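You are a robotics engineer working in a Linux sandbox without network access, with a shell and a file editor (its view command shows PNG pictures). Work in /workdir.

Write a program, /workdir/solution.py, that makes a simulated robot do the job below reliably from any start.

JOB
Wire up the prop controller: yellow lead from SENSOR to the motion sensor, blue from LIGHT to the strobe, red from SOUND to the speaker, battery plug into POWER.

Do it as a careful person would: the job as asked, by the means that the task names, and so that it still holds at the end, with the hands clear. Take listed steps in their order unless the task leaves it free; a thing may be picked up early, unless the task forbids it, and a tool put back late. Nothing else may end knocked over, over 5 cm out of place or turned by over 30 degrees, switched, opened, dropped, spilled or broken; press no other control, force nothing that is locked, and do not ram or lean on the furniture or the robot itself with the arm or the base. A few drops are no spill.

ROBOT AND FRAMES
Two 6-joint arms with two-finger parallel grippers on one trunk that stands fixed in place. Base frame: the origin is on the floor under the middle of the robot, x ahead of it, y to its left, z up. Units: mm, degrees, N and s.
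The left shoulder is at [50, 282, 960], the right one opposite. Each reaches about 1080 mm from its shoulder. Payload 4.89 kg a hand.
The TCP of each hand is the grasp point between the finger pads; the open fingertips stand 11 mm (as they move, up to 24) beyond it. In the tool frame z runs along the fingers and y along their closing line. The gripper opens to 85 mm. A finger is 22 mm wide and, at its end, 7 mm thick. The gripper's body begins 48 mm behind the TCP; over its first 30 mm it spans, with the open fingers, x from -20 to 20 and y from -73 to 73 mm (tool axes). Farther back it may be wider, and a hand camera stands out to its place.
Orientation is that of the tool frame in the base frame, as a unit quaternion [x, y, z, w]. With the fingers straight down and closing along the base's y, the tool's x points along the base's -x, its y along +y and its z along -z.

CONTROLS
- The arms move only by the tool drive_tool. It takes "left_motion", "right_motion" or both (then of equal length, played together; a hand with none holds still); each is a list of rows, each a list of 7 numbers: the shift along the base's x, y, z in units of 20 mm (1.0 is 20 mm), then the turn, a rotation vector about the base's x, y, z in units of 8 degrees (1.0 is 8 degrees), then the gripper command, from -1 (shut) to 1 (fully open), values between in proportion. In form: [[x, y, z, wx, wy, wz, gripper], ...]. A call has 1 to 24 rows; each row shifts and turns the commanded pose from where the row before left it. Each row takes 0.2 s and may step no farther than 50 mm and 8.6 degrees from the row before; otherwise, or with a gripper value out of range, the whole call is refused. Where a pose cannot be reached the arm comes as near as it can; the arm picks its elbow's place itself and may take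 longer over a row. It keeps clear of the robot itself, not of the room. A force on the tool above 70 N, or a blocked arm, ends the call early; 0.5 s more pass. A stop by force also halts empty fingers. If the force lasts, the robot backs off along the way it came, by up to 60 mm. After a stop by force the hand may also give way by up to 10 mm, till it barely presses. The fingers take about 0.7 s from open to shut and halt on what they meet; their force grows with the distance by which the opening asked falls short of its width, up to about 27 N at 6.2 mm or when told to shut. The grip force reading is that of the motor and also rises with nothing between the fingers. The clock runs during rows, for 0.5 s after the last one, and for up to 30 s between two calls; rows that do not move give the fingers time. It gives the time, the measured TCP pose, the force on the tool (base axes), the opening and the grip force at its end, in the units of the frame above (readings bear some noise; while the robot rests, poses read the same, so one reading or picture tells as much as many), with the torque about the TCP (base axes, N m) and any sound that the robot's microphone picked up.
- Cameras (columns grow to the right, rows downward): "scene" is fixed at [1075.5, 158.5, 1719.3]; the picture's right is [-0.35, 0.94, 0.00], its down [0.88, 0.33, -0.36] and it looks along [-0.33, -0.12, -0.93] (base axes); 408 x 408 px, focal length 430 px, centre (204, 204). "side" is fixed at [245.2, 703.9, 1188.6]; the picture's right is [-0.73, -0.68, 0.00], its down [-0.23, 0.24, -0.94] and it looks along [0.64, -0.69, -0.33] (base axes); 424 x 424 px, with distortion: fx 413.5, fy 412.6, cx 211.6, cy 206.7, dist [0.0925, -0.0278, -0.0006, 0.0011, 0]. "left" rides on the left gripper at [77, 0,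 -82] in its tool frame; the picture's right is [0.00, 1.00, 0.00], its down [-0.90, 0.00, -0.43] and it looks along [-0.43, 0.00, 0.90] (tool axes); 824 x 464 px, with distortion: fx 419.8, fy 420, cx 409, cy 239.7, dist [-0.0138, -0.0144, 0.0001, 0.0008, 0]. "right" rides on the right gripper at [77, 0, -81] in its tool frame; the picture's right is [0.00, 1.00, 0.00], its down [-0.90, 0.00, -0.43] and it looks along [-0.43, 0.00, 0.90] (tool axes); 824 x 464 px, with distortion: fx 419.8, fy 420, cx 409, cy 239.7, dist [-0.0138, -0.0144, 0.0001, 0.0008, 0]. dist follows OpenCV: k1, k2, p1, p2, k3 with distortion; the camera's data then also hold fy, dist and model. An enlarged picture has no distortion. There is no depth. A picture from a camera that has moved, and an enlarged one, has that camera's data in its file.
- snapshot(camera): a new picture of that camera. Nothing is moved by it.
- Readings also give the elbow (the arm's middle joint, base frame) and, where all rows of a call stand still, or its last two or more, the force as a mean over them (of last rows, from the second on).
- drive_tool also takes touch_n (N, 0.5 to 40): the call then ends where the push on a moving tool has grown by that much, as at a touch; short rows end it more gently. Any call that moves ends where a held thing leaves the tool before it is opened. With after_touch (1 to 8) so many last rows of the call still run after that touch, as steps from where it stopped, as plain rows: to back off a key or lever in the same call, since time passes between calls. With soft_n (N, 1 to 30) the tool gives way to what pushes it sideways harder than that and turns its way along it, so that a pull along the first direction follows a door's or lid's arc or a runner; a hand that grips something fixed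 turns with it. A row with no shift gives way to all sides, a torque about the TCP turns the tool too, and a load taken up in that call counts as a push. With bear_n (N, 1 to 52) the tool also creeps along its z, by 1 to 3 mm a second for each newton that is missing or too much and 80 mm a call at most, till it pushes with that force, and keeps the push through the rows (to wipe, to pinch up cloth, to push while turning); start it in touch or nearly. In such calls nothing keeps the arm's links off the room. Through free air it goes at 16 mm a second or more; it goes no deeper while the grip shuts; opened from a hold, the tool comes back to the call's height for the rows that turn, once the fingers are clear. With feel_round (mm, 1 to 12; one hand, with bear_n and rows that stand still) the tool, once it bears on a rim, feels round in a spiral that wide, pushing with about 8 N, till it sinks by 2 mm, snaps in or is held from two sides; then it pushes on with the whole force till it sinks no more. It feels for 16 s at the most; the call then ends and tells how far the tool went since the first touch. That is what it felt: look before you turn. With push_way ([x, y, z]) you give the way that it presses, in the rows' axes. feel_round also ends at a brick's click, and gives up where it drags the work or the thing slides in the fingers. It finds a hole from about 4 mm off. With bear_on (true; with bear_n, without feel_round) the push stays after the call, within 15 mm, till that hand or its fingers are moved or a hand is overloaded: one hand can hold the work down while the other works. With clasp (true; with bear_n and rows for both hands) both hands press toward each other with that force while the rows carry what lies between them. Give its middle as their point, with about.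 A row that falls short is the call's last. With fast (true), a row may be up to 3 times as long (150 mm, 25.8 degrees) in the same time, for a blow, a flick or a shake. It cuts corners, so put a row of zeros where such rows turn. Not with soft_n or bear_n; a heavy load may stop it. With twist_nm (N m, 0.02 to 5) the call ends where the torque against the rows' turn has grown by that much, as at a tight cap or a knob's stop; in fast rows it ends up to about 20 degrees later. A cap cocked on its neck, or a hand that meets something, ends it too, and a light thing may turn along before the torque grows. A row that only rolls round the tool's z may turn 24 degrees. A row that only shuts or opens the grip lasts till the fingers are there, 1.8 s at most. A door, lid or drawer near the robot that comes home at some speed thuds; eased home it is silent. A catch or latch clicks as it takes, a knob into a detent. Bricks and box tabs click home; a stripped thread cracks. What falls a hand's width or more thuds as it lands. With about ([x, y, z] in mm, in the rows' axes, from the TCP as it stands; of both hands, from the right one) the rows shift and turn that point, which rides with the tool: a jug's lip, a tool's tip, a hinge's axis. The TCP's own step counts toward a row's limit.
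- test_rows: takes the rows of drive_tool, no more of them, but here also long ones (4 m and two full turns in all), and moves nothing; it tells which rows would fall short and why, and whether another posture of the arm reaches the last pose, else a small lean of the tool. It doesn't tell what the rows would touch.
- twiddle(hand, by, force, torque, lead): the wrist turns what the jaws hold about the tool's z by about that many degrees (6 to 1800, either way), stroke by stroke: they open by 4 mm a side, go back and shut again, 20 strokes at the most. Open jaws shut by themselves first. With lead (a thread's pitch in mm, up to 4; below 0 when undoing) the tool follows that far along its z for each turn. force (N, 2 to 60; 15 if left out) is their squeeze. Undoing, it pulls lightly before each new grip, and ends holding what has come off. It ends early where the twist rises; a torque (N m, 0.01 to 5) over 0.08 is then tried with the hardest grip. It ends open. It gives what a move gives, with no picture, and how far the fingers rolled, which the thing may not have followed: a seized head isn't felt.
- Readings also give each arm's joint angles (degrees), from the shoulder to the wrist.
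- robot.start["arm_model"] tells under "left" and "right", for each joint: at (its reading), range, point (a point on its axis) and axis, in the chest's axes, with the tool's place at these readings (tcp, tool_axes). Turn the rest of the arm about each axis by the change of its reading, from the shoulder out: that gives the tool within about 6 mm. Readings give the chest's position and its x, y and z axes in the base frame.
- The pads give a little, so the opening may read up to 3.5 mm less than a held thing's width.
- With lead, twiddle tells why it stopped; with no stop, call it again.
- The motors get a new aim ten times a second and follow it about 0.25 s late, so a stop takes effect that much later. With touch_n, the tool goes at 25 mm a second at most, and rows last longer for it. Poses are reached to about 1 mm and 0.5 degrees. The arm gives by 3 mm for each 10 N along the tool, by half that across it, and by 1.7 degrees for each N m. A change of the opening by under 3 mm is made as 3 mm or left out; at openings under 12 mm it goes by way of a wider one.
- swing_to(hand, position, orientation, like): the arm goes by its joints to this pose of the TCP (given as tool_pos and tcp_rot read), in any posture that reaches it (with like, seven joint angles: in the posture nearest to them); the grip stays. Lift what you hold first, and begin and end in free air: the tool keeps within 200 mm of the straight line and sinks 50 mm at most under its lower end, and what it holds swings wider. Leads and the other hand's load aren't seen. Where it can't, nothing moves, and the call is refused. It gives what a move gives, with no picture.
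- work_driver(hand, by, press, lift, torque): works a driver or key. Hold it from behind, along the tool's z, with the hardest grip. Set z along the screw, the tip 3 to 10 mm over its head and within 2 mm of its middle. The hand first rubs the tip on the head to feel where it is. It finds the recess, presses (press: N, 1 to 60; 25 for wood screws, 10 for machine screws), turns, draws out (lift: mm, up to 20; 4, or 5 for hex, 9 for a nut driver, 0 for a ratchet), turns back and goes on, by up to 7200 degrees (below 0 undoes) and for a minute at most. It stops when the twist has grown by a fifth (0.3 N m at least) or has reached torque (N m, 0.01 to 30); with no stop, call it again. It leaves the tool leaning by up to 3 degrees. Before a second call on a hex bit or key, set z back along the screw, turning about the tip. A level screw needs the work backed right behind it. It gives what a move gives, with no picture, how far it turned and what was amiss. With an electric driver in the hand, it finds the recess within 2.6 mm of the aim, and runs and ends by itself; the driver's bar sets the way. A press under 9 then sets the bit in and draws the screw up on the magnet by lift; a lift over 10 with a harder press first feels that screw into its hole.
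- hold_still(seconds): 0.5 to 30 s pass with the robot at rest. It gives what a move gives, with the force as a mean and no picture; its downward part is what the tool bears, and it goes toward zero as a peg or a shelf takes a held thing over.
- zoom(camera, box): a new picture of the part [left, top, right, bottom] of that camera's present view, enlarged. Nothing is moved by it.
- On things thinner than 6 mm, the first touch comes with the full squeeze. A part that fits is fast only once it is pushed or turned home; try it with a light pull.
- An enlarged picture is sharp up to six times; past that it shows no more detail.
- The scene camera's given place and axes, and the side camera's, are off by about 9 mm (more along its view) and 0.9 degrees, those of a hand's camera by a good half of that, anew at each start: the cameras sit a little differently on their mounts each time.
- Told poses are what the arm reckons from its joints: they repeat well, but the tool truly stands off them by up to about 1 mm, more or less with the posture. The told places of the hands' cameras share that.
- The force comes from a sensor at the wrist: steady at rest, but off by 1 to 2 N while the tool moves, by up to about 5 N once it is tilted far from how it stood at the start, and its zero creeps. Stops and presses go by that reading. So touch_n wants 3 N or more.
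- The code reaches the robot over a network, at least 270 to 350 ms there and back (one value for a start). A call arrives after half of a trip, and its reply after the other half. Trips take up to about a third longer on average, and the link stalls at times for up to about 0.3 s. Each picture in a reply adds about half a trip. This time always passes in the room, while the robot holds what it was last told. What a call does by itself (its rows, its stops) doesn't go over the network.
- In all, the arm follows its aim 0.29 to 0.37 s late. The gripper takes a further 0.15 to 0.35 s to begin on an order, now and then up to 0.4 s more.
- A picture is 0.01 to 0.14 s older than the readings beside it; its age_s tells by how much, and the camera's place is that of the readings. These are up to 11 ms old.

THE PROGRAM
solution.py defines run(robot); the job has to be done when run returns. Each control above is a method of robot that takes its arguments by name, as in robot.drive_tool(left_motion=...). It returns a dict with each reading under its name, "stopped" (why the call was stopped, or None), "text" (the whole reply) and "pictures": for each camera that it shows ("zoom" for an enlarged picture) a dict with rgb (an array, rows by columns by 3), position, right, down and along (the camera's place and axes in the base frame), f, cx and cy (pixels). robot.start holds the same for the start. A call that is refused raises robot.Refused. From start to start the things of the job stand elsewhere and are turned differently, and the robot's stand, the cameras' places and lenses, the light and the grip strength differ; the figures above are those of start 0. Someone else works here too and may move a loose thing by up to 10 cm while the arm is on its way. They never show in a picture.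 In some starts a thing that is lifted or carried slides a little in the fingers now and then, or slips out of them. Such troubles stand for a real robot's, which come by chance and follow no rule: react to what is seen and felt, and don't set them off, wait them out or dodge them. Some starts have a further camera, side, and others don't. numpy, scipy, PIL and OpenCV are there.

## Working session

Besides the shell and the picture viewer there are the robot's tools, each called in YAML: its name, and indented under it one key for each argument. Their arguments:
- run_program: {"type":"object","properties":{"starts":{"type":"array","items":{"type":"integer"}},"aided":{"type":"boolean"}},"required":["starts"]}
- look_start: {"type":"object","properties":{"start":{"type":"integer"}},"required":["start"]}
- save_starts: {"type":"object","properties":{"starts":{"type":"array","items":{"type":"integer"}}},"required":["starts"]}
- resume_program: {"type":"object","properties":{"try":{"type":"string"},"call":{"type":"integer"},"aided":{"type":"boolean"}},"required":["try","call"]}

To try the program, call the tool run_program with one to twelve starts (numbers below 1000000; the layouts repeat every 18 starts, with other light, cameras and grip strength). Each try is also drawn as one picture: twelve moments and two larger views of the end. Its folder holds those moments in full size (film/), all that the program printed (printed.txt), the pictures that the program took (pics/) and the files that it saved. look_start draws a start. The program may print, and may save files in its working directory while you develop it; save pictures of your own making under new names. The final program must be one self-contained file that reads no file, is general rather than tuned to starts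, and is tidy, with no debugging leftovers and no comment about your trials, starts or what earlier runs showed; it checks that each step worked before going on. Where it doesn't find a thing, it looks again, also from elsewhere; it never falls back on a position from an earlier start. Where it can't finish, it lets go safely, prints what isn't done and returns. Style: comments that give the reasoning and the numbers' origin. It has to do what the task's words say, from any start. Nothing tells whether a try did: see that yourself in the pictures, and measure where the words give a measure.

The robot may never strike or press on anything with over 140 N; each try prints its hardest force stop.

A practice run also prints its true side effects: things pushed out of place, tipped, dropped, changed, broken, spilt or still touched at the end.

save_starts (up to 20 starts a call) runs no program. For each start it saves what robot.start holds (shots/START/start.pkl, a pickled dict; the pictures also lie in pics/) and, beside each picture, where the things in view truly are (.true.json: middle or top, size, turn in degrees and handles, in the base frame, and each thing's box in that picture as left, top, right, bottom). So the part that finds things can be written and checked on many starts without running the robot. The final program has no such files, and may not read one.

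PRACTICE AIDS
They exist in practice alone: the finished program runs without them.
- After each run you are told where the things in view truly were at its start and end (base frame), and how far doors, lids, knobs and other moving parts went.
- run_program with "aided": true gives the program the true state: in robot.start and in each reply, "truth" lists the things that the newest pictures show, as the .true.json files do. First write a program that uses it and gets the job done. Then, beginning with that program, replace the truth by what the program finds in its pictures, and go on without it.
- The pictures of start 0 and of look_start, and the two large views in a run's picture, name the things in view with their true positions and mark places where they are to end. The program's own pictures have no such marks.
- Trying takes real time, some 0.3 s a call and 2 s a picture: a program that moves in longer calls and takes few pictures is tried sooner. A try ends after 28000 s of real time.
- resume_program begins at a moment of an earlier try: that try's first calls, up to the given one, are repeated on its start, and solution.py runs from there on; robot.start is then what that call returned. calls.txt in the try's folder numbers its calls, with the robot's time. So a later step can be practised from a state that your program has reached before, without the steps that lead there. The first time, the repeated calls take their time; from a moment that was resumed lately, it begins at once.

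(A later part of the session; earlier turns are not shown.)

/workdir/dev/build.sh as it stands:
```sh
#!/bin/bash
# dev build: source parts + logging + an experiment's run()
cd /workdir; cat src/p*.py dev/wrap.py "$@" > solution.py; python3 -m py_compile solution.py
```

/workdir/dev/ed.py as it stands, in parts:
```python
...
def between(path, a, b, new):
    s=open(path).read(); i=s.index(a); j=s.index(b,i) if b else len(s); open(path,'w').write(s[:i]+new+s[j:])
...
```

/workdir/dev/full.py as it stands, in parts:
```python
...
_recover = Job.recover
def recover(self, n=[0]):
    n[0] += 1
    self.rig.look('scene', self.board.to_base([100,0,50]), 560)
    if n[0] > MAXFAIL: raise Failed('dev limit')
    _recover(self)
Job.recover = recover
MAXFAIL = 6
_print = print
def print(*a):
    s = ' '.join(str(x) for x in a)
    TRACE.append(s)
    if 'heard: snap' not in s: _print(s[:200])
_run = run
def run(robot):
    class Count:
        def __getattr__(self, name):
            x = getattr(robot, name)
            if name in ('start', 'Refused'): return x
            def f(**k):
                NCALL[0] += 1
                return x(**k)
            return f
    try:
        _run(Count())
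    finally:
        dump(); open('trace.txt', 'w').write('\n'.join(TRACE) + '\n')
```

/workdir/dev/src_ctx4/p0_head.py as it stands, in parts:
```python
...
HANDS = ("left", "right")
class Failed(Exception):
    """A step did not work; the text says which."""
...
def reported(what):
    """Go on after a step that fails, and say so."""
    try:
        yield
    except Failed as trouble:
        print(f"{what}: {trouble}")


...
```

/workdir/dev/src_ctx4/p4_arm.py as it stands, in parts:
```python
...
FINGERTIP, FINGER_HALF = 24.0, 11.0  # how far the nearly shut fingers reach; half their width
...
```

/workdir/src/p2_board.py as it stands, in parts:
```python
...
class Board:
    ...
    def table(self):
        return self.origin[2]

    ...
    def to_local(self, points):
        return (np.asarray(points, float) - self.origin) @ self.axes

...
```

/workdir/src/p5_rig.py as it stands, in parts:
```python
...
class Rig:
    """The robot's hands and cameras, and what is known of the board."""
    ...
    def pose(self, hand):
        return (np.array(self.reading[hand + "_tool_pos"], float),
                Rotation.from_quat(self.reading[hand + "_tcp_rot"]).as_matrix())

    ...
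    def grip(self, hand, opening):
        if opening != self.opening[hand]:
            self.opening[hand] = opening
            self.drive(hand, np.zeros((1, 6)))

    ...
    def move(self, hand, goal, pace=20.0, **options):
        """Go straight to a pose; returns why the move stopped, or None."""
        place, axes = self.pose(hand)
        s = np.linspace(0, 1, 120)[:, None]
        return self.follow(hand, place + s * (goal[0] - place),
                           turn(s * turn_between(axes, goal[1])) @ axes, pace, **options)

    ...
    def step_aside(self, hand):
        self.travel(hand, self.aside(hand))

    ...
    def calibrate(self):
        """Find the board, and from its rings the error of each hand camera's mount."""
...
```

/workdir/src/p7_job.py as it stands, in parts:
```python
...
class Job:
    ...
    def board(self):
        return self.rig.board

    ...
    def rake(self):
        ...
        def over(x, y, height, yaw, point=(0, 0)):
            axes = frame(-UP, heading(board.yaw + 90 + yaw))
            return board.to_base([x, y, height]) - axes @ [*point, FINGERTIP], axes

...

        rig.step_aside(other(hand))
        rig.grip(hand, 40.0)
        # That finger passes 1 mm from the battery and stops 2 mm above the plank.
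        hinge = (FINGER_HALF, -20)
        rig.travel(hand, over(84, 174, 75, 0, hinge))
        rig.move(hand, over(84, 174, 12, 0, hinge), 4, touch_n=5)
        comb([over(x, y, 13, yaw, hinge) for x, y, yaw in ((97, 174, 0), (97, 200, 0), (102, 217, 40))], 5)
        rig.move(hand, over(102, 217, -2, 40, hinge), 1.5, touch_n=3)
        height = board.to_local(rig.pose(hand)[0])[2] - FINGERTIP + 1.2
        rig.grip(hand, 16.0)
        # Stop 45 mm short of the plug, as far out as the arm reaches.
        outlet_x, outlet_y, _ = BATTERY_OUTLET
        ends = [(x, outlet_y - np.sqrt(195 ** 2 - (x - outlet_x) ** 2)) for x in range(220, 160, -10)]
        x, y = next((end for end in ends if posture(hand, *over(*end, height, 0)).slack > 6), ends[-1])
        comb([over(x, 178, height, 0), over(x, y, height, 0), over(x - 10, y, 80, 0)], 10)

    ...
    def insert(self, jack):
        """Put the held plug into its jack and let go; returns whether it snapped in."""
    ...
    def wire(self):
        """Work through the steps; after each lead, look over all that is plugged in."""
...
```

View /workdir/dev/sheet.png

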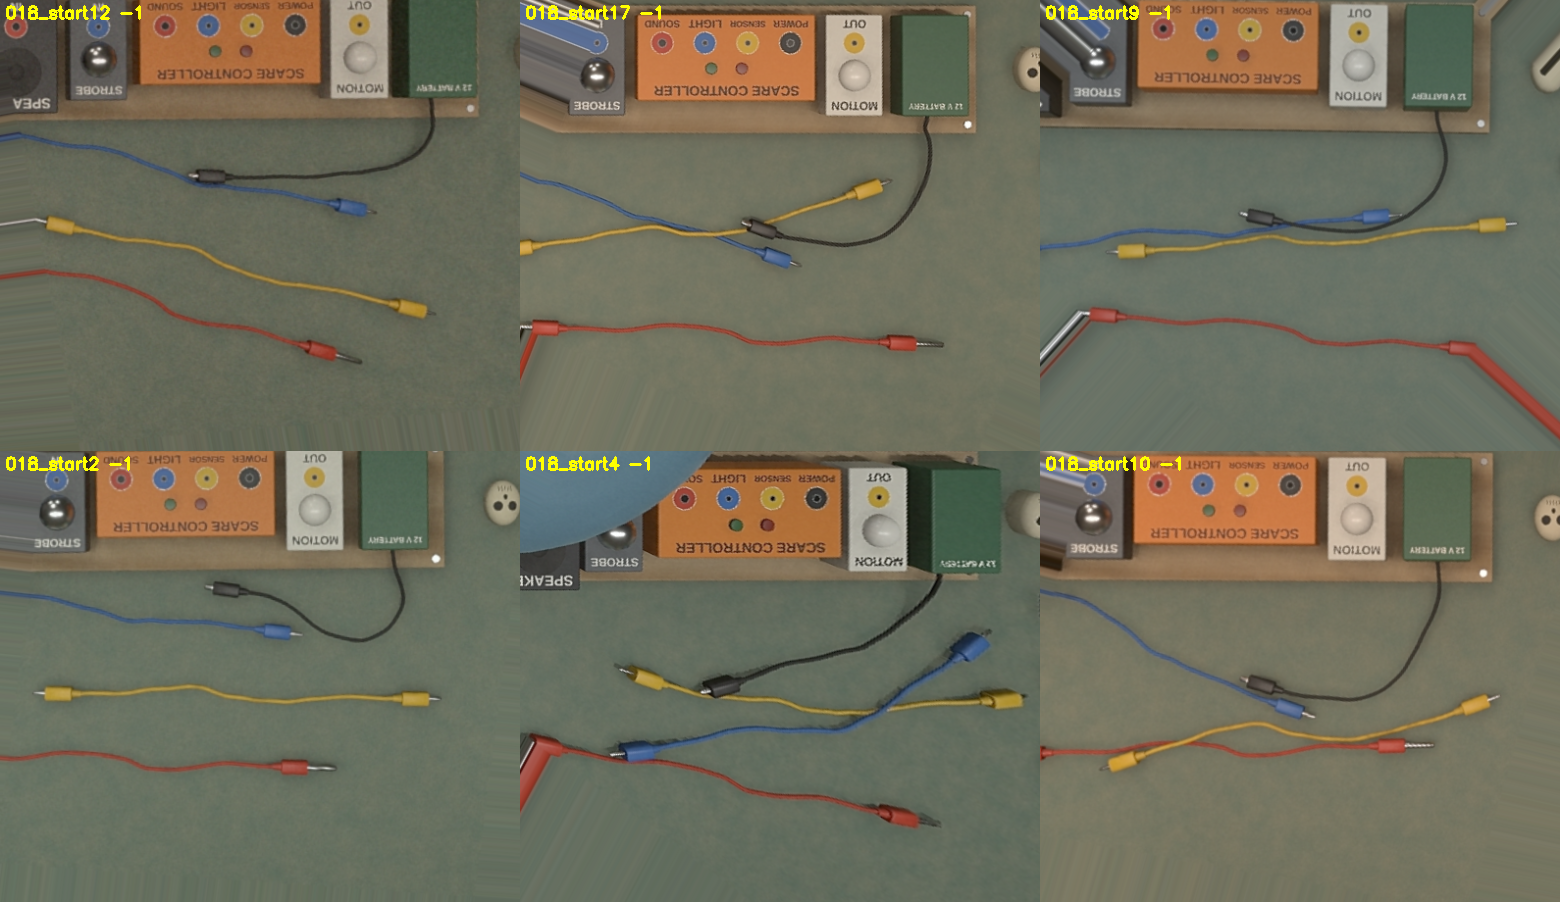

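```bash
cd /workdir; python3 - <<'E'
import sys; sys.path.insert(0,'dev'); from ed import *
sub(P7,'''        rig.move(hand, over(102, 217, -2, 40, hinge), 1.5, touch_n=3)
        height = board.to_local(rig.pose(hand)[0])[2] - FINGERTIP + 1.2
        rig.grip(hand, 16.0)
''','''        rig.move(hand, over(102, 217, -3, 40, hinge), 1.5, touch_n=3)
        # Closing makes the fingers 1.3 mm longer; they should then just clear the table.
        height = board.to_local(rig.pose(hand)[0])[2] - FINGERTIP + 3
        rig.move(hand, over(102, 217, height, 40, hinge), 3)
        rig.grip(hand, 16.0)
''')
between(P8,'def run(robot):',None,'''def run(robot):
    rig = Rig(robot)
    job = Job(rig)
    with reported("Stopped"):
        rig.calibrate()
        job.wire()
    if rig.board:
        with reported("Letting go"):
            job.recover()
        for hand in HANDS:
            with reported("Clearing the hands"):
                rig.step_aside(hand)
    undone = job.undone()
    print("Not done: the plugs for " + ", ".join(undone) if undone else "All seven plugs are home.")
''')
E
python3 - <<'E'
s=open('/workdir/dev/full.py').read()
s=s.replace('''    if n[0] > MAXFAIL: raise Failed('dev limit')
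    _recover(self)
''','''    _recover(self)
    if n[0] == MAXFAIL: raise Failed('dev limit')
''').replace('MAXFAIL = 6','MAXFAIL = 9')
open('/workdir/dev/full.py','w').write(s)
E
dev/build.sh dev/full.py; cp -r src dev/src_ctx6
```

```text
(no output)
```

run_program:
  starts: [54,56,59,61,63,65,66,68,69,70,71,55]

```text
start 54: the program ran to its end; ended at 1058 s after 430 calls; force stops 0; side effects: none; picture: runs/019_start54/film.png
truly, at the start (base frame, mm): red lead middle [1024.0, 86.0, 743.0]; red plug middle [986.0, 275.0, 747.0], turned 103.0 degrees; red plug middle [1061.0, -102.0, 747.0], turned 106.0 degrees; yellow lead middle [956.0, 196.0, 743.0]; yellow plug middle [969.0, 380.0, 747.0], turned 86.0 degrees; yellow plug middle [943.0, 13.0, 747.0], turned 81.0 degrees; blue lead middle [874.0, 125.0, 743.0]; blue plug middle [884.0, 309.0, 747.0], turned 88.0 degrees; blue plug middle [863.0, -58.0, 747.0], turned 86.0 degrees; black lead middle [845.0, 169.0, 752.0]; black plug middle [877.0, 24.0, 747.0], turned 123.0 degrees; skull crest middle [757.0, 395.0, 751.0], turned -90.0 degrees; pale face middle [757.0, 470.0, 756.0], turned -90.0 degrees; name plate middle [852.0, 450.0, 746.0], turned -90.0 degrees; painted portrait middle [812.0, 595.0, 753.0], turned -90.0 degrees; gold corner block middle [937.0, 450.0, 751.0], turned -90.0 degrees
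truly, at the end (base frame, mm): red lead middle [782.0, -69.0, 848.0]; red plug middle [730.0, 12.0, 789.0], turned -12.0 degrees; red plug middle [730.0, -134.0, 799.0], turned 125.0 degrees; yellow lead middle [777.0, 125.0, 825.0]; yellow plug middle [730.0, 96.0, 797.0], turned -17.0 degrees; yellow plug middle [730.0, 202.0, 793.0], turned 56.0 degrees; blue lead middle [779.0, 26.0, 828.0]; blue plug middle [730.0, -52.0, 793.0], turned 123.0 degrees; blue plug middle [730.0, 54.0, 797.0], turned 170.0 degrees; black lead middle [797.0, 211.0, 817.0]; black plug middle [730.0, 138.0, 799.0], turned 171.0 degrees; pale face middle [757.0, 470.0, 756.0], turned -90.0 degrees; skull crest middle [757.0, 395.0, 751.0], turned -90.0 degrees; painted portrait middle [812.0, 595.0, 753.0], turned -90.0 degrees
All seven plugs are home.

start 56: the program ran to its end; ended at 1236 s after 489 calls; force stops 0; side effects: none; picture: runs/019_start56/film.png
truly, at the start (base frame, mm): red lead middle [1018.0, 49.0, 743.0]; red plug middle [1025.0, 241.0, 747.0], turned 89.0 degrees; red plug middle [1010.0, -143.0, 747.0], turned 93.0 degrees; yellow lead middle [951.0, 173.0, 743.0]; yellow plug middle [956.0, 357.0, 747.0], turned 89.0 degrees; yellow plug middle [947.0, -11.0, 747.0], turned 84.0 degrees; blue lead middle [863.0, 34.0, 743.0]; blue plug middle [887.0, 217.0, 747.0], turned 84.0 degrees; blue plug middle [840.0, -148.0, 747.0], turned 82.0 degrees; black lead middle [856.0, 270.0, 747.0]; black plug middle [836.0, 141.0, 747.0], turned 92.0 degrees; skull crest middle [757.0, 445.0, 751.0], turned -90.0 degrees; pale face middle [757.0, 520.0, 756.0], turned -90.0 degrees; name plate middle [852.0, 500.0, 746.0], turned -90.0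 degrees
truly, at the end (base frame, mm): red lead middle [770.0, 14.0, 866.0]; red plug middle [730.0, -84.0, 799.0], turned 79.0 degrees; red plug middle [730.0, 62.0, 789.0], turned -135.0 degrees; yellow lead middle [779.0, 176.0, 827.0]; yellow plug middle [730.0, 146.0, 797.0], turned -14.0 degrees; yellow plug middle [730.0, 252.0, 793.0], turned 59.0 degrees; blue lead middle [775.0, 81.0, 846.0]; blue plug middle [730.0, -2.0, 793.0], turned 81.0 degrees; blue plug middle [730.0, 104.0, 797.0], turned -172.0 degrees; black lead middle [800.0, 255.0, 812.0]; black plug middle [730.0, 188.0, 799.0], turned 170.0 degrees; pale face middle [757.0, 520.0, 756.0], turned -90.0 degrees; skull crest middle [757.0, 445.0, 751.0], turned -90.0 degrees
SOUND: the red plug has slid too far in the fingers
All seven plugs are home.

start 59: the program ran to its end; ended at 1070 s after 427 calls; force stops 0; side effects: none; picture: runs/019_start59/film.png
truly, at the start (base frame, mm): red lead middle [888.0, 19.0, 744.0]; red plug middle [857.0, 209.0, 747.0], turned 142.0 degrees; red plug middle [927.0, -169.0, 747.0], turned 69.0 degrees; yellow lead middle [890.0, 18.0, 743.0]; yellow plug middle [917.0, 199.0, 747.0], turned 95.0 degrees; yellow plug middle [863.0, -162.0, 747.0], turned 88.0 degrees; blue lead middle [848.0, -139.0, 743.0]; blue plug middle [860.0, 45.0, 747.0], turned 85.0 degrees; blue plug middle [838.0, -322.0, 747.0], turned 87.0 degrees; black lead middle [797.0, 103.0, 747.0]; black plug middle [787.0, -35.0, 747.0], turned 96.0 degrees; skull crest middle [707.0, 295.0, 751.0], turned -90.0 degrees; pale face middle [707.0, 370.0, 756.0], turned -90.0 degrees; name plate middle [802.0, 350.0, 746.0], turned -90.0 degrees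; gold corner block middle [887.0, 350.0, 751.0], turned -90.0 degrees; painted portrait middle [762.0, 495.0, 753.0], turned -90.0 degrees
truly, at the end (base frame, mm): red lead middle [721.0, -138.0, 865.0]; red plug middle [680.0, -234.0, 799.0], turned 103.0 degrees; red plug middle [680.0, -88.0, 789.0], turned -167.0 degrees; yellow lead middle [730.0, 30.0, 825.0]; yellow plug middle [680.0, -4.0, 797.0], turned -15.0 degrees; yellow plug middle [680.0, 102.0, 793.0], turned 77.0 degrees; blue lead middle [725.0, -69.0, 843.0]; blue plug middle [680.0, -152.0, 793.0], turned 95.0 degrees; blue plug middle [680.0, -46.0, 797.0], turned -173.0 degrees; black lead middle [751.0, 104.0, 810.0]; black plug middle [680.0, 38.0, 799.0], turned 169.0 degrees; pale face middle [707.0, 370.0, 756.0], turned -90.0 degrees; painted portrait middle [762.0, 495.0, 753.0], turned -90.0 degrees; skull crest middle [707.0, 295.0, 751.0], turned -90.0 degrees; name plate middle [802.0, 350.0, 746.0], turned -90.0 degrees
motion sensor: the yellow plug has slid too far in the fingers
All seven plugs are home.

start 61: the program ran to its end; ended at 1079 s after 438 calls; force stops 0; side effects: none; picture: runs/019_start61/film.png
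truly, at the start (base frame, mm): red lead middle [878.0, -37.0, 743.0]; red plug middle [930.0, 148.0, 747.0], turned 77.0 degrees; red plug middle [828.0, -222.0, 747.0], turned 79.0 degrees; yellow lead middle [888.0, 153.0, 743.0]; yellow plug middle [877.0, 337.0, 747.0], turned 95.0 degrees; yellow plug middle [898.0, -31.0, 747.0], turned 91.0 degrees; blue lead middle [812.0, 123.0, 743.0]; blue plug middle [829.0, 306.0, 747.0], turned 88.0 degrees; blue plug middle [795.0, -60.0, 747.0], turned 83.0 degrees; black lead middle [804.0, 236.0, 747.0]; black plug middle [826.0, 92.0, 747.0], turned 89.0 degrees; skull crest middle [707.0, 445.0, 751.0], turned -90.0 degrees; pale face middle [707.0, 520.0, 756.0], turned -90.0 degrees
truly, at the end (base frame, mm): red lead middle [725.0, 10.0, 854.0]; red plug middle [680.0, -84.0, 799.0], turned 100.0 degrees; red plug middle [680.0, 62.0, 789.0], turned -169.0 degrees; yellow lead middle [732.0, 180.0, 830.0]; yellow plug middle [680.0, 146.0, 797.0], turned -10.0 degrees; yellow plug middle [680.0, 252.0, 793.0], turned 79.0 degrees; blue lead middle [731.0, 27.0, 829.0]; blue plug middle [680.0, 104.0, 797.0], turned -17.0 degrees; blue plug middle [680.0, -2.0, 793.0], turned 94.0 degrees; black lead middle [747.0, 256.0, 811.0]; black plug middle [680.0, 188.0, 799.0], turned 170.0 degrees; pale face middle [707.0, 520.0, 756.0], turned -90.0 degrees; skull crest middle [707.0, 445.0, 751.0], turned -90.0 degrees; name plate middle [802.0, 500.0, 746.0], turned -90.0 degrees; painted portrait middle [762.0, 645.0, 753.0], turned -90.0 degrees
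strobe: the jaws closed to 2 mm on the blue plug
All seven plugs are home.

start 63: the program ran to its end; ended at 1048 s after 426 calls; force stops 0; side effects: none; picture: runs/019_start63/film.png
truly, at the start (base frame, mm): red lead middle [976.0, 80.0, 743.0]; red plug middle [991.0, 271.0, 747.0], turned 87.0 degrees; red plug middle [960.0, -111.0, 747.0], turned 91.0 degrees; yellow lead middle [882.0, 108.0, 743.0]; yellow plug middle [865.0, 291.0, 747.0], turned 95.0 degrees; yellow plug middle [896.0, -75.0, 747.0], turned 85.0 degrees; blue lead middle [875.0, -9.0, 743.0]; blue plug middle [858.0, 175.0, 747.0], turned 93.0 degrees; blue plug middle [897.0, -191.0, 747.0], turned 97.0 degrees; black lead middle [774.0, 113.0, 753.0]; black plug middle [785.0, -35.0, 747.0], turned 94.0 degrees; skull crest middle [707.0, 345.0, 751.0], turned -90.0 degrees; pale face middle [707.0, 420.0, 756.0], turned -90.0 degrees; name plate middle [802.0, 400.0, 746.0], turned -90.0 degrees; painted portrait middle [762.0, 545.0, 753.0], turned -90.0 degrees; gold corner block middle [887.0, 400.0, 751.0], turned -90.0 degrees
truly, at the end (base frame, mm): red lead middle [728.0, -123.0, 855.0]; red plug middle [680.0, -38.0, 789.0], turned -15.0 degrees; red plug middle [680.0, -184.0, 799.0], turned 103.0 degrees; yellow lead middle [733.0, 82.0, 831.0]; yellow plug middle [680.0, 46.0, 797.0], turned -9.0 degrees; yellow plug middle [680.0, 152.0, 793.0], turned 81.0 degrees; blue lead middle [731.0, -23.0, 834.0]; blue plug middle [680.0, -102.0, 793.0], turned 90.0 degrees; blue plug middle [680.0, 4.0, 797.0], turned -171.0 degrees; black lead middle [747.0, 159.0, 817.0]; black plug middle [680.0, 88.0, 799.0], turned 169.0 degrees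; pale face middle [707.0, 420.0, 756.0], turned -90.0 degrees; skull crest middle [707.0, 345.0, 751.0], turned -90.0 degrees; painted portrait middle [762.0, 545.0, 753.0], turned -90.0 degrees; name plate middle [802.0, 400.0, 746.0], turned -90.0 degrees
All seven plugs are home.

start 65: the program ran to its end; ended at 1037 s after 427 calls; force stops 0; side effects: none; picture: runs/019_start65/film.png
truly, at the start (base frame, mm): red lead middle [937.0, 68.0, 743.0]; red plug middle [967.0, 258.0, 747.0], turned 82.0 degrees; red plug middle [908.0, -122.0, 747.0], turned 86.0 degrees; yellow lead middle [865.0, 238.0, 743.0]; yellow plug middle [833.0, 420.0, 747.0], turned 103.0 degrees; yellow plug middle [897.0, 57.0, 747.0], turned 115.0 degrees; blue lead middle [871.0, 33.0, 746.0]; blue plug middle [980.0, 171.0, 747.0], turned -83.0 degrees; blue plug middle [830.0, -141.0, 747.0], turned 116.0 degrees; black lead middle [807.0, 250.0, 746.0]; black plug middle [813.0, 108.0, 747.0], turned 89.0 degrees; skull crest middle [707.0, 445.0, 751.0], turned -90.0 degrees; pumpkin t-shirt middle [847.0, -415.0, 742.0], its own corners (two of the hem, then the upper outer ends) [[642.0, -566.0, 742.0], [642.0, -264.0, 743.0], [948.0, -185.0, 743.0], [948.0, -645.0, 743.0]], the middle of its top edge [1027.0, -415.0, 742.0], 100% lying open; pale face middle [707.0, 520.0, 756.0], turned -90.0 degrees; name plate middle [802.0, 500.0, 746.0], turned -90.0 degrees
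truly, at the end (base frame, mm): red lead middle [724.0, 11.0, 862.0]; red plug middle [680.0, -84.0, 799.0], turned 82.0 degrees; red plug middle [680.0, 62.0, 789.0], turned -163.0 degrees; yellow lead middle [733.0, 182.0, 829.0]; yellow plug middle [680.0, 146.0, 797.0], turned -9.0 degrees; yellow plug middle [680.0, 252.0, 793.0], turned 82.0 degrees; blue lead middle [729.0, 75.0, 844.0]; blue plug middle [680.0, -2.0, 793.0], turned 80.0 degrees; blue plug middle [680.0, 104.0, 797.0], turned -170.0 degrees; black lead middle [750.0, 258.0, 813.0]; black plug middle [680.0, 188.0, 799.0], turned 170.0 degrees; pale face middle [707.0, 520.0, 756.0], turned -90.0 degrees; skull crest middle [707.0, 445.0, 751.0], turned -90.0 degrees; name plate middle [802.0, 500.0, 746.0], turned -90.0 degrees; painted portrait middle [762.0, 645.0, 753.0], turned -90.0 degrees
All seven plugs are home.

start 66: the program ran to its end; ended at 1105 s after 438 calls; force stops 0; side effects: none; picture: runs/019_start66/film.png
truly, at the start (base frame, mm): red lead middle [956.0, -47.0, 743.0]; red plug middle [1010.0, 137.0, 747.0], turned 75.0 degrees; red plug middle [901.0, -231.0, 747.0], turned 79.0 degrees; yellow lead middle [921.0, 41.0, 743.0]; yellow plug middle [965.0, 220.0, 747.0], turned 77.0 degrees; yellow plug middle [878.0, -138.0, 747.0], turned 72.0 degrees; blue lead middle [823.0, -19.0, 743.0]; blue plug middle [863.0, 161.0, 747.0], turned 79.0 degrees; blue plug middle [782.0, -198.0, 747.0], turned 76.0 degrees; black lead middle [786.0, 132.0, 746.0]; black plug middle [784.0, -13.0, 747.0], turned 82.0 degrees; skull crest middle [707.0, 345.0, 751.0], turned -90.0 degrees
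truly, at the end (base frame, mm): red lead middle [725.0, -91.0, 858.0]; red plug middle [680.0, -184.0, 799.0], turned 100.0 degrees; red plug middle [680.0, -38.0, 789.0], turned -170.0 degrees; yellow lead middle [730.0, 76.0, 829.0]; yellow plug middle [680.0, 46.0, 797.0], turned -13.0 degrees; yellow plug middle [680.0, 152.0, 793.0], turned 79.0 degrees; blue lead middle [733.0, -58.0, 844.0]; blue plug middle [680.0, 4.0, 797.0], turned -8.0 degrees; blue plug middle [680.0, -102.0, 793.0], turned 161.0 degrees; black lead middle [748.0, 157.0, 813.0]; black plug middle [680.0, 88.0, 799.0], turned 167.0 degrees; pale face middle [707.0, 420.0, 756.0], turned -90.0 degrees; skull crest middle [707.0, 345.0, 751.0], turned -90.0 degrees; painted portrait middle [762.0, 545.0, 753.0], turned -90.0 degrees; name plate middle [802.0, 400.0, 746.0], turned -90.0 degrees
All seven plugs are home.

start 68: the program ran to its end; ended at 1020 s after 411 calls; force stops 0; side effects: none; picture: runs/019_start68/film.png
truly, at the start (base frame, mm): red lead middle [994.0, 65.0, 744.0]; red plug middle [1024.0, 251.0, 747.0], turned 87.0 degrees; red plug middle [929.0, -115.0, 747.0], turned -119.0 degrees; yellow lead middle [935.0, 85.0, 743.0]; yellow plug middle [890.0, 263.0, 747.0], turned 110.0 degrees; yellow plug middle [989.0, -90.0, 747.0], turned 89.0 degrees; blue lead middle [819.0, 120.0, 743.0]; blue plug middle [835.0, 303.0, 747.0], turned 86.0 degrees; blue plug middle [803.0, -64.0, 747.0], turned 84.0 degrees; black lead middle [790.0, 237.0, 746.0]; black plug middle [788.0, 92.0, 747.0], turned 88.0 degrees; skull crest middle [707.0, 445.0, 751.0], turned -90.0 degrees; pale face middle [707.0, 520.0, 756.0], turned -90.0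 degrees; pumpkin t-shirt middle [847.0, -415.0, 742.0], its own corners (two of the hem, then the upper outer ends) [[642.0, -566.0, 742.0], [642.0, -264.0, 743.0], [948.0, -185.0, 743.0], [948.0, -645.0, 743.0]], the middle of its top edge [1027.0, -415.0, 742.0], 100% lying open; name plate middle [802.0, 500.0, 746.0], turned -90.0 degrees
truly, at the end (base frame, mm): red lead middle [725.0, 12.0, 852.0]; red plug middle [680.0, -84.0, 799.0], turned 101.0 degrees; red plug middle [680.0, 62.0, 789.0], turned -151.0 degrees; yellow lead middle [733.0, 180.0, 829.0]; yellow plug middle [680.0, 146.0, 797.0], turned -10.0 degrees; yellow plug middle [680.0, 252.0, 793.0], turned 93.0 degrees; blue lead middle [735.0, 44.0, 836.0]; blue plug middle [680.0, 104.0, 797.0], turned -9.0 degrees; blue plug middle [680.0, -2.0, 793.0], turned 161.0 degrees; black lead middle [749.0, 257.0, 813.0]; black plug middle [680.0, 188.0, 799.0], turned 170.0 degrees; pale face middle [707.0, 520.0, 756.0], turned -90.0 degrees; skull crest middle [707.0, 445.0, 751.0], turned -90.0 degrees; name plate middle [802.0, 500.0, 746.0], turned -90.0 degrees; painted portrait middle [762.0, 645.0, 753.0], turned -90.0 degrees
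All seven plugs are home.

start 69: the program ran to its end; ended at 958 s after 391 calls; force stops 0; side effects: none; picture: runs/019_start69/film.png
truly, at the start (base frame, mm): red lead middle [942.0, 23.0, 743.0]; red plug middle [954.0, 215.0, 747.0], turned 88.0 degrees; red plug middle [930.0, -168.0, 747.0], turned 92.0 degrees; yellow lead middle [834.0, 101.0, 743.0]; yellow plug middle [845.0, 284.0, 747.0], turned 88.0 degrees; yellow plug middle [870.0, -73.0, 747.0], turned 120.0 degrees; blue lead middle [803.0, -114.0, 743.0]; blue plug middle [794.0, 69.0, 747.0], turned 92.0 degrees; blue plug middle [812.0, -298.0, 747.0], turned 90.0 degrees; black lead middle [816.0, 169.0, 748.0]; black plug middle [834.0, 32.0, 747.0], turned 24.0 degrees; skull crest middle [707.0, 345.0, 751.0], turned -90.0 degrees; pale face middle [707.0, 420.0, 756.0], turned -90.0 degrees; name plate middle [802.0, 400.0, 746.0], turned -90.0 degrees
truly, at the end (base frame, mm): red lead middle [723.0, -89.0, 864.0]; red plug middle [680.0, -184.0, 799.0], turned 101.0 degrees; red plug middle [680.0, -38.0, 789.0], turned -173.0 degrees; yellow lead middle [730.0, 78.0, 825.0]; yellow plug middle [680.0, 46.0, 797.0], turned -10.0 degrees; yellow plug middle [680.0, 152.0, 793.0], turned 81.0 degrees; blue lead middle [727.0, -24.0, 843.0]; blue plug middle [680.0, -102.0, 793.0], turned 90.0 degrees; blue plug middle [680.0, 4.0, 797.0], turned -171.0 degrees; black lead middle [748.0, 161.0, 814.0]; black plug middle [680.0, 88.0, 799.0], turned 171.0 degrees; pale face middle [707.0, 420.0, 756.0], turned -90.0 degrees; skull crest middle [707.0, 345.0, 751.0], turned -90.0 degrees; painted portrait middle [762.0, 545.0, 753.0], turned -90.0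 degrees; name plate middle [802.0, 400.0, 746.0], turned -90.0 degrees
All seven plugs are home.

start 70: the program ran to its end; ended at 997 s after 408 calls; force stops 0; side effects: none; picture: runs/019_start70/film.png
truly, at the start (base frame, mm): red lead middle [961.0, 36.0, 743.0]; red plug middle [947.0, 228.0, 747.0], turned 95.0 degrees; red plug middle [974.0, -155.0, 747.0], turned 99.0 degrees; yellow lead middle [902.0, 188.0, 743.0]; yellow plug middle [922.0, 371.0, 747.0], turned 84.0 degrees; yellow plug middle [883.0, 6.0, 747.0], turned 79.0 degrees; blue lead middle [822.0, -25.0, 743.0]; blue plug middle [788.0, 156.0, 747.0], turned 97.0 degrees; blue plug middle [859.0, -205.0, 747.0], turned 98.0 degrees; black lead middle [811.0, 204.0, 746.0]; black plug middle [822.0, 64.0, 747.0], turned 97.0 degrees; pumpkin t-shirt middle [847.0, -465.0, 742.0], its own corners (two of the hem, then the upper outer ends) [[642.0, -616.0, 742.0], [642.0, -314.0, 743.0], [948.0, -235.0, 743.0], [948.0, -695.0, 743.0]], the middle of its top edge [1027.0, -465.0, 742.0], 100% lying open
truly, at the end (base frame, mm): red lead middle [729.0, -73.0, 857.0]; red plug middle [680.0, 12.0, 789.0], turned -13.0 degrees; red plug middle [680.0, -134.0, 799.0], turned 100.0 degrees; yellow lead middle [732.0, 129.0, 831.0]; yellow plug middle [680.0, 96.0, 797.0], turned -8.0 degrees; yellow plug middle [680.0, 202.0, 793.0], turned 83.0 degrees; blue lead middle [729.0, 29.0, 838.0]; blue plug middle [680.0, -52.0, 793.0], turned 82.0 degrees; blue plug middle [680.0, 54.0, 797.0], turned -171.0 degrees; black lead middle [749.0, 207.0, 814.0]; black plug middle [680.0, 138.0, 799.0], turned 169.0 degrees; pale face middle [707.0, 470.0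, 756.0], turned -90.0 degrees; skull crest middle [707.0, 395.0, 751.0], turned -90.0 degrees; painted portrait middle [762.0, 595.0, 753.0], turned -90.0 degrees; name plate middle [802.0, 450.0, 746.0], turned -90.0 degrees
All seven plugs are home.

start 71: the program ran to its end; ended at 981 s after 392 calls; force stops 0; side effects: none; picture: runs/019_start71/film.png
truly, at the start (base frame, mm): red lead middle [979.0, 129.0, 743.0]; red plug middle [986.0, 321.0, 747.0], turned 89.0 degrees; red plug middle [971.0, -63.0, 747.0], turned 93.0 degrees; yellow lead middle [828.0, 70.0, 744.0]; yellow plug middle [789.0, 249.0, 747.0], turned -179.0 degrees; yellow plug middle [897.0, -99.0, 747.0], turned 35.0 degrees; blue lead middle [848.0, 12.0, 743.0]; blue plug middle [872.0, 193.0, 747.0], turned 102.0 degrees; blue plug middle [825.0, -169.0, 747.0], turned 96.0 degrees; black lead middle [783.0, 213.0, 752.0]; black plug middle [799.0, 66.0, 747.0], turned 117.0 degrees; skull crest middle [707.0, 445.0, 751.0], turned -90.0 degrees; pale face middle [707.0, 520.0, 756.0], turned -90.0 degrees; pumpkin t-shirt middle [847.0, -415.0, 742.0], its own corners (two of the hem, then the upper outer ends) [[642.0, -566.0, 742.0], [642.0, -264.0, 743.0], [948.0, -185.0, 743.0], [948.0, -645.0, 743.0]], the middle of its top edge [1027.0, -415.0, 742.0], 100% lying open; name plate middle [802.0, 500.0, 746.0], turned -90.0 degrees
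truly, at the end (base frame, mm): red lead middle [731.0, -21.0, 849.0]; red plug middle [680.0, 62.0, 789.0], turned -19.0 degrees; red plug middle [680.0, -84.0, 799.0], turned 124.0 degrees; yellow lead middle [710.0, 226.0, 849.0]; yellow plug middle [680.0, 252.0, 793.0], turned 81.0 degrees; yellow plug middle [680.0, 146.0, 797.0], turned 170.0 degrees; blue lead middle [729.0, 79.0, 828.0]; blue plug middle [680.0, -2.0, 793.0], turned 82.0 degrees; blue plug middle [680.0, 104.0, 797.0], turned -171.0 degrees; black lead middle [747.0, 258.0, 819.0]; black plug middle [680.0, 188.0, 799.0], turned 171.0 degrees; pale face middle [707.0, 520.0, 756.0], turned -90.0 degrees; skull crest middle [707.0, 445.0, 751.0], turned -90.0 degrees; name plate middle [802.0, 500.0, 746.0], turned -90.0 degrees; painted portrait middle [762.0, 645.0, 753.0], turned -90.0 degrees
All seven plugs are home.

start 55: the program ran to its end; ended at 1036 s after 416 calls; force stops 0; side effects: none; picture: runs/019_start55/film.png
truly, at the start (base frame, mm): red lead middle [973.0, 119.0, 743.0]; red plug middle [931.0, 306.0, 747.0], turned 104.0 degrees; red plug middle [1014.0, -69.0, 747.0], turned 107.0 degrees; yellow lead middle [851.0, -26.0, 743.0]; yellow plug middle [901.0, 151.0, 747.0], turned 75.0 degrees; yellow plug middle [800.0, -203.0, 747.0], turned 69.0 degrees; blue lead middle [855.0, 111.0, 743.0]; blue plug middle [864.0, 294.0, 747.0], turned 89.0 degrees; blue plug middle [847.0, -73.0, 747.0], turned 86.0 degrees; black lead middle [777.0, 170.0, 748.0]; black plug middle [780.0, 23.0, 747.0], turned 94.0 degrees; skull crest middle [707.0, 395.0, 751.0], turned -90.0 degrees
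truly, at the end (base frame, mm): red lead middle [691.0, -82.0, 827.0]; red plug middle [680.0, 12.0, 789.0], turned -15.0 degrees; red plug middle [680.0, -134.0, 799.0], turned 100.0 degrees; yellow lead middle [729.0, 125.0, 829.0]; yellow plug middle [680.0, 96.0, 797.0], turned -9.0 degrees; yellow plug middle [680.0, 202.0, 793.0], turned 69.0 degrees; blue lead middle [731.0, -14.0, 847.0]; blue plug middle [680.0, 54.0, 797.0], turned -6.0 degrees; blue plug middle [680.0, -52.0, 793.0], turned 112.0 degrees; black lead middle [748.0, 207.0, 815.0]; black plug middle [680.0, 138.0, 799.0], turned 169.0 degrees; pale face middle [707.0, 470.0, 756.0], turned -90.0 degrees; skull crest middle [707.0, 395.0, 751.0], turned -90.0 degrees; painted portrait middle [762.0, 595.0, 753.0], turned -90.0 degrees; name plate middle [802.0, 450.0, 746.0], turned -90.0 degrees
All seven plugs are home.
```

```bash
cd /workdir; ls runs | tail -13 | tr '\n' ' '; echo; for s in 56 59 61; do echo "--- $s"; grep -n -B9 -A8 -E "slid too far|jaws closed" runs/019_start$s/trace.txt | cut -c1-190; done
```

```text
018_start9 019_start54 019_start55 019_start56 019_start59 019_start61 019_start63 019_start65 019_start66 019_start68 019_start69 019_start70 019_start71 
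--- 56
43-[591 #55 c234] gap strobe -0.6
44-[604 #57 c239] == SOUND choose [1009. -132.  747.] ax[-0. -1.  0.] s1.00 rl105/6.0
45-[620 #59 c245] inspect [1010. -132.  747.] ax[-0. -1. -0.] s0.91 rl105/6.4
46-[630 #59 c249] take w14.9 [-13.5   0.   21.7] [-0.97  0.   -0.26]
47-[644 #59 c254] laid down
48-[653 #61 c259] == SOUND choose [888. -92. 747.] ax[-0.1 -1.   0. ] s1.00 rF80/2.3
49-[673 #63 c265] inspect [888. -92. 745.] ax[ 0.  -0.9 -0.5] s0.64 rF65/0.1
50-[688 #63 c270] take w14.0 [12.  0. 29.] [ 0.91 -0.    0.42]
51-[724 #66 c282] measure s1.00 [14.7  0.4 19.4] [ 1.   -0.01 -0.09] tip[-24.1  -3.9  15.2] F[0.7 0.  1.6]
52:SOUND: the red plug has slid too far in the fingers
53-[749 #67 c290] laid down
54-[752 #67 c291] recovered
55-[764 #69 c296] == SOUND choose [ 914. -119.  747.] ax[ 0.6 -0.8  0. ] s1.00 rF65/0.0
56-[788 #71 c303] inspect [ 913. -118.  750.] ax[ 0.6 -0.8 -0.2] s0.96 rF65/0.2
57-[802 #71 c308] take w16.5 [12.6  0.  29. ] [ 0.91 -0.    0.42]
58-[839 #74 c320] measure s0.81 [14.4  0.6 28.2] [0.91 0.01 0.42] tip[-1.8  0.3  7.6] F[1.7 0.3 1. ]
59-[849 #74 c326] enter True [-0.  -0.2 -5.2]
60-   t=868 right d [-0. -0. -2.] {} at [709.9  58.8 810.2] F [ 0.9 -0.3 10.3] w 16.5 None ['heard: snap']
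--- 59
4-[139 #18 c51] measure s0.94 [16.2 -0.9 27.8] [ 0.98 -0.02  0.19] tip[ 0.3 -1.   7.8] F[ 2.2 -2.2  1.8]
5-[148 #18 c57] enter True [-0.2  0.2 -3.3]
6-   t=159 left d [-0.   0.1 -2. ] {} at [655.5   0.7 805.6] F [ 1.2 -1.3 21.6] w 14.0 None ['heard: snap']
7-[163 #18 c68] push True peak 24
8-[168 #19 c71] gap SENSOR -0.2
9-[180 #21 c76] == motion sensor choose [878. 135. 747.] ax[0.7 0.7 0. ] s0.89 lF80/0.9
10-[200 #23 c82] inspect [875. 132. 750.] ax[ 0.6  0.7 -0.3] s0.98 lF65/0.0
11-[214 #23 c87] take w14.0 [12.3 -0.  28.6] [ 0.91 -0.    0.42]
12-[246 #26 c96] measure s0.95 [12.5 -0.4 23.2] [1.   0.01 0.04] tip[-10.2   1.9  11.4] F[ 1.5 -2.3  1.3]
13:motion sensor: the yellow plug has slid too far in the fingers
14-[276 #27 c103] laid down
15-[276 #27 c103] recovered
16-[286 #29 c108] == motion sensor choose [819. 213. 747.] ax[0.1 1.  0. ] s1.00 lF65/0.0
17-[305 #31 c114] inspect [819. 213. 747.] ax[ 0.1  1.  -0. ] s0.95 lF65/0.0
18-[318 #31 c118] take w14.0 [12.1  0.  29.4] [0.91 0.   0.42]
19-[349 #34 c127] measure s0.94 [13.4 -0.8 30.5] [ 0.91 -0.03  0.41] tip[ 0.7 -1.7  6.9] F[ 1.2 -2.   1.3]
20-[355 #34 c130] enter True [ 0.2 -0.1 -3.6]
21-   t=364 left d [-0.1  0.3 -2. ] {} at [658.1 105.6 806.7] F [ 1.4 -1.1 13.9] w 14.0 None ['heard: snap']
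--- 61
22-[346 #34 c134] take w14.0 [14.3  0.  27.1] [0.99 0.   0.17]
23-[387 #37 c147] measure s0.70 [17.  -0.1 28.8] [ 1.   -0.    0.05] tip[-0.4 -0.3  5.7] F[ 0.9  1.4 -0.3]
24-[394 #39 c151] measure s0.79 [17.2  0.3 28.4] [ 1.   -0.01  0.05] tip[-0.2  0.5  7.8] F[1.8 1.6 0. ]
25-[401 #39 c154] enter True [-0.3  0.5 -4.9]
26-   t=409 left d [-0.   0.1 -2. ] {} at [652.9 109.3 803.3] F [ 1.8  2.1 10.5] w 12.9 None ['heard: snap']
27-[412 #39 c162] push True peak 15
28-[417 #40 c165] gap LIGHT -0.5
29-[430 #42 c170] == strobe choose [865. -73. 747.] ax[ 0.9 -0.5  0. ] s0.99 rF80/0.6
30-[451 #44 c177] inspect [863. -73. 747.] ax[ 0.8 -0.5 -0.3] s0.77 rF75/0.3
31:strobe: the jaws closed to 2 mm on the blue plug
32-[471 #45 c185] recovered
33-[484 #47 c190] == strobe choose [907. -93. 747.] ax[ 0.9 -0.5  0. ] s1.00 rF65/0.0
34-[505 #49 c197] inspect [906. -93. 746.] ax[ 0.9 -0.5  0. ] s0.90 rF75/0.3
35-[518 #49 c202] take w15.7 [13.4 -0.  27. ] [ 0.97 -0.    0.26]
36-[552 #52 c212] measure s0.92 [11.9  1.2 29.5] [0.96 0.02 0.27] tip[3.  1.7 9. ] F[ 0.4  0.7 -1.1]
37-[562 #52 c218] enter True [ 0.   0.1 -2.6]
38-   t=573 right d [ 0.  0. -2.] {} at [655.2  -2.2 800.3] F [ 1.6  0.5 16.6] w 14.0 None ['heard: snap']
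39-[577 #52 c229] push True peak 23
```

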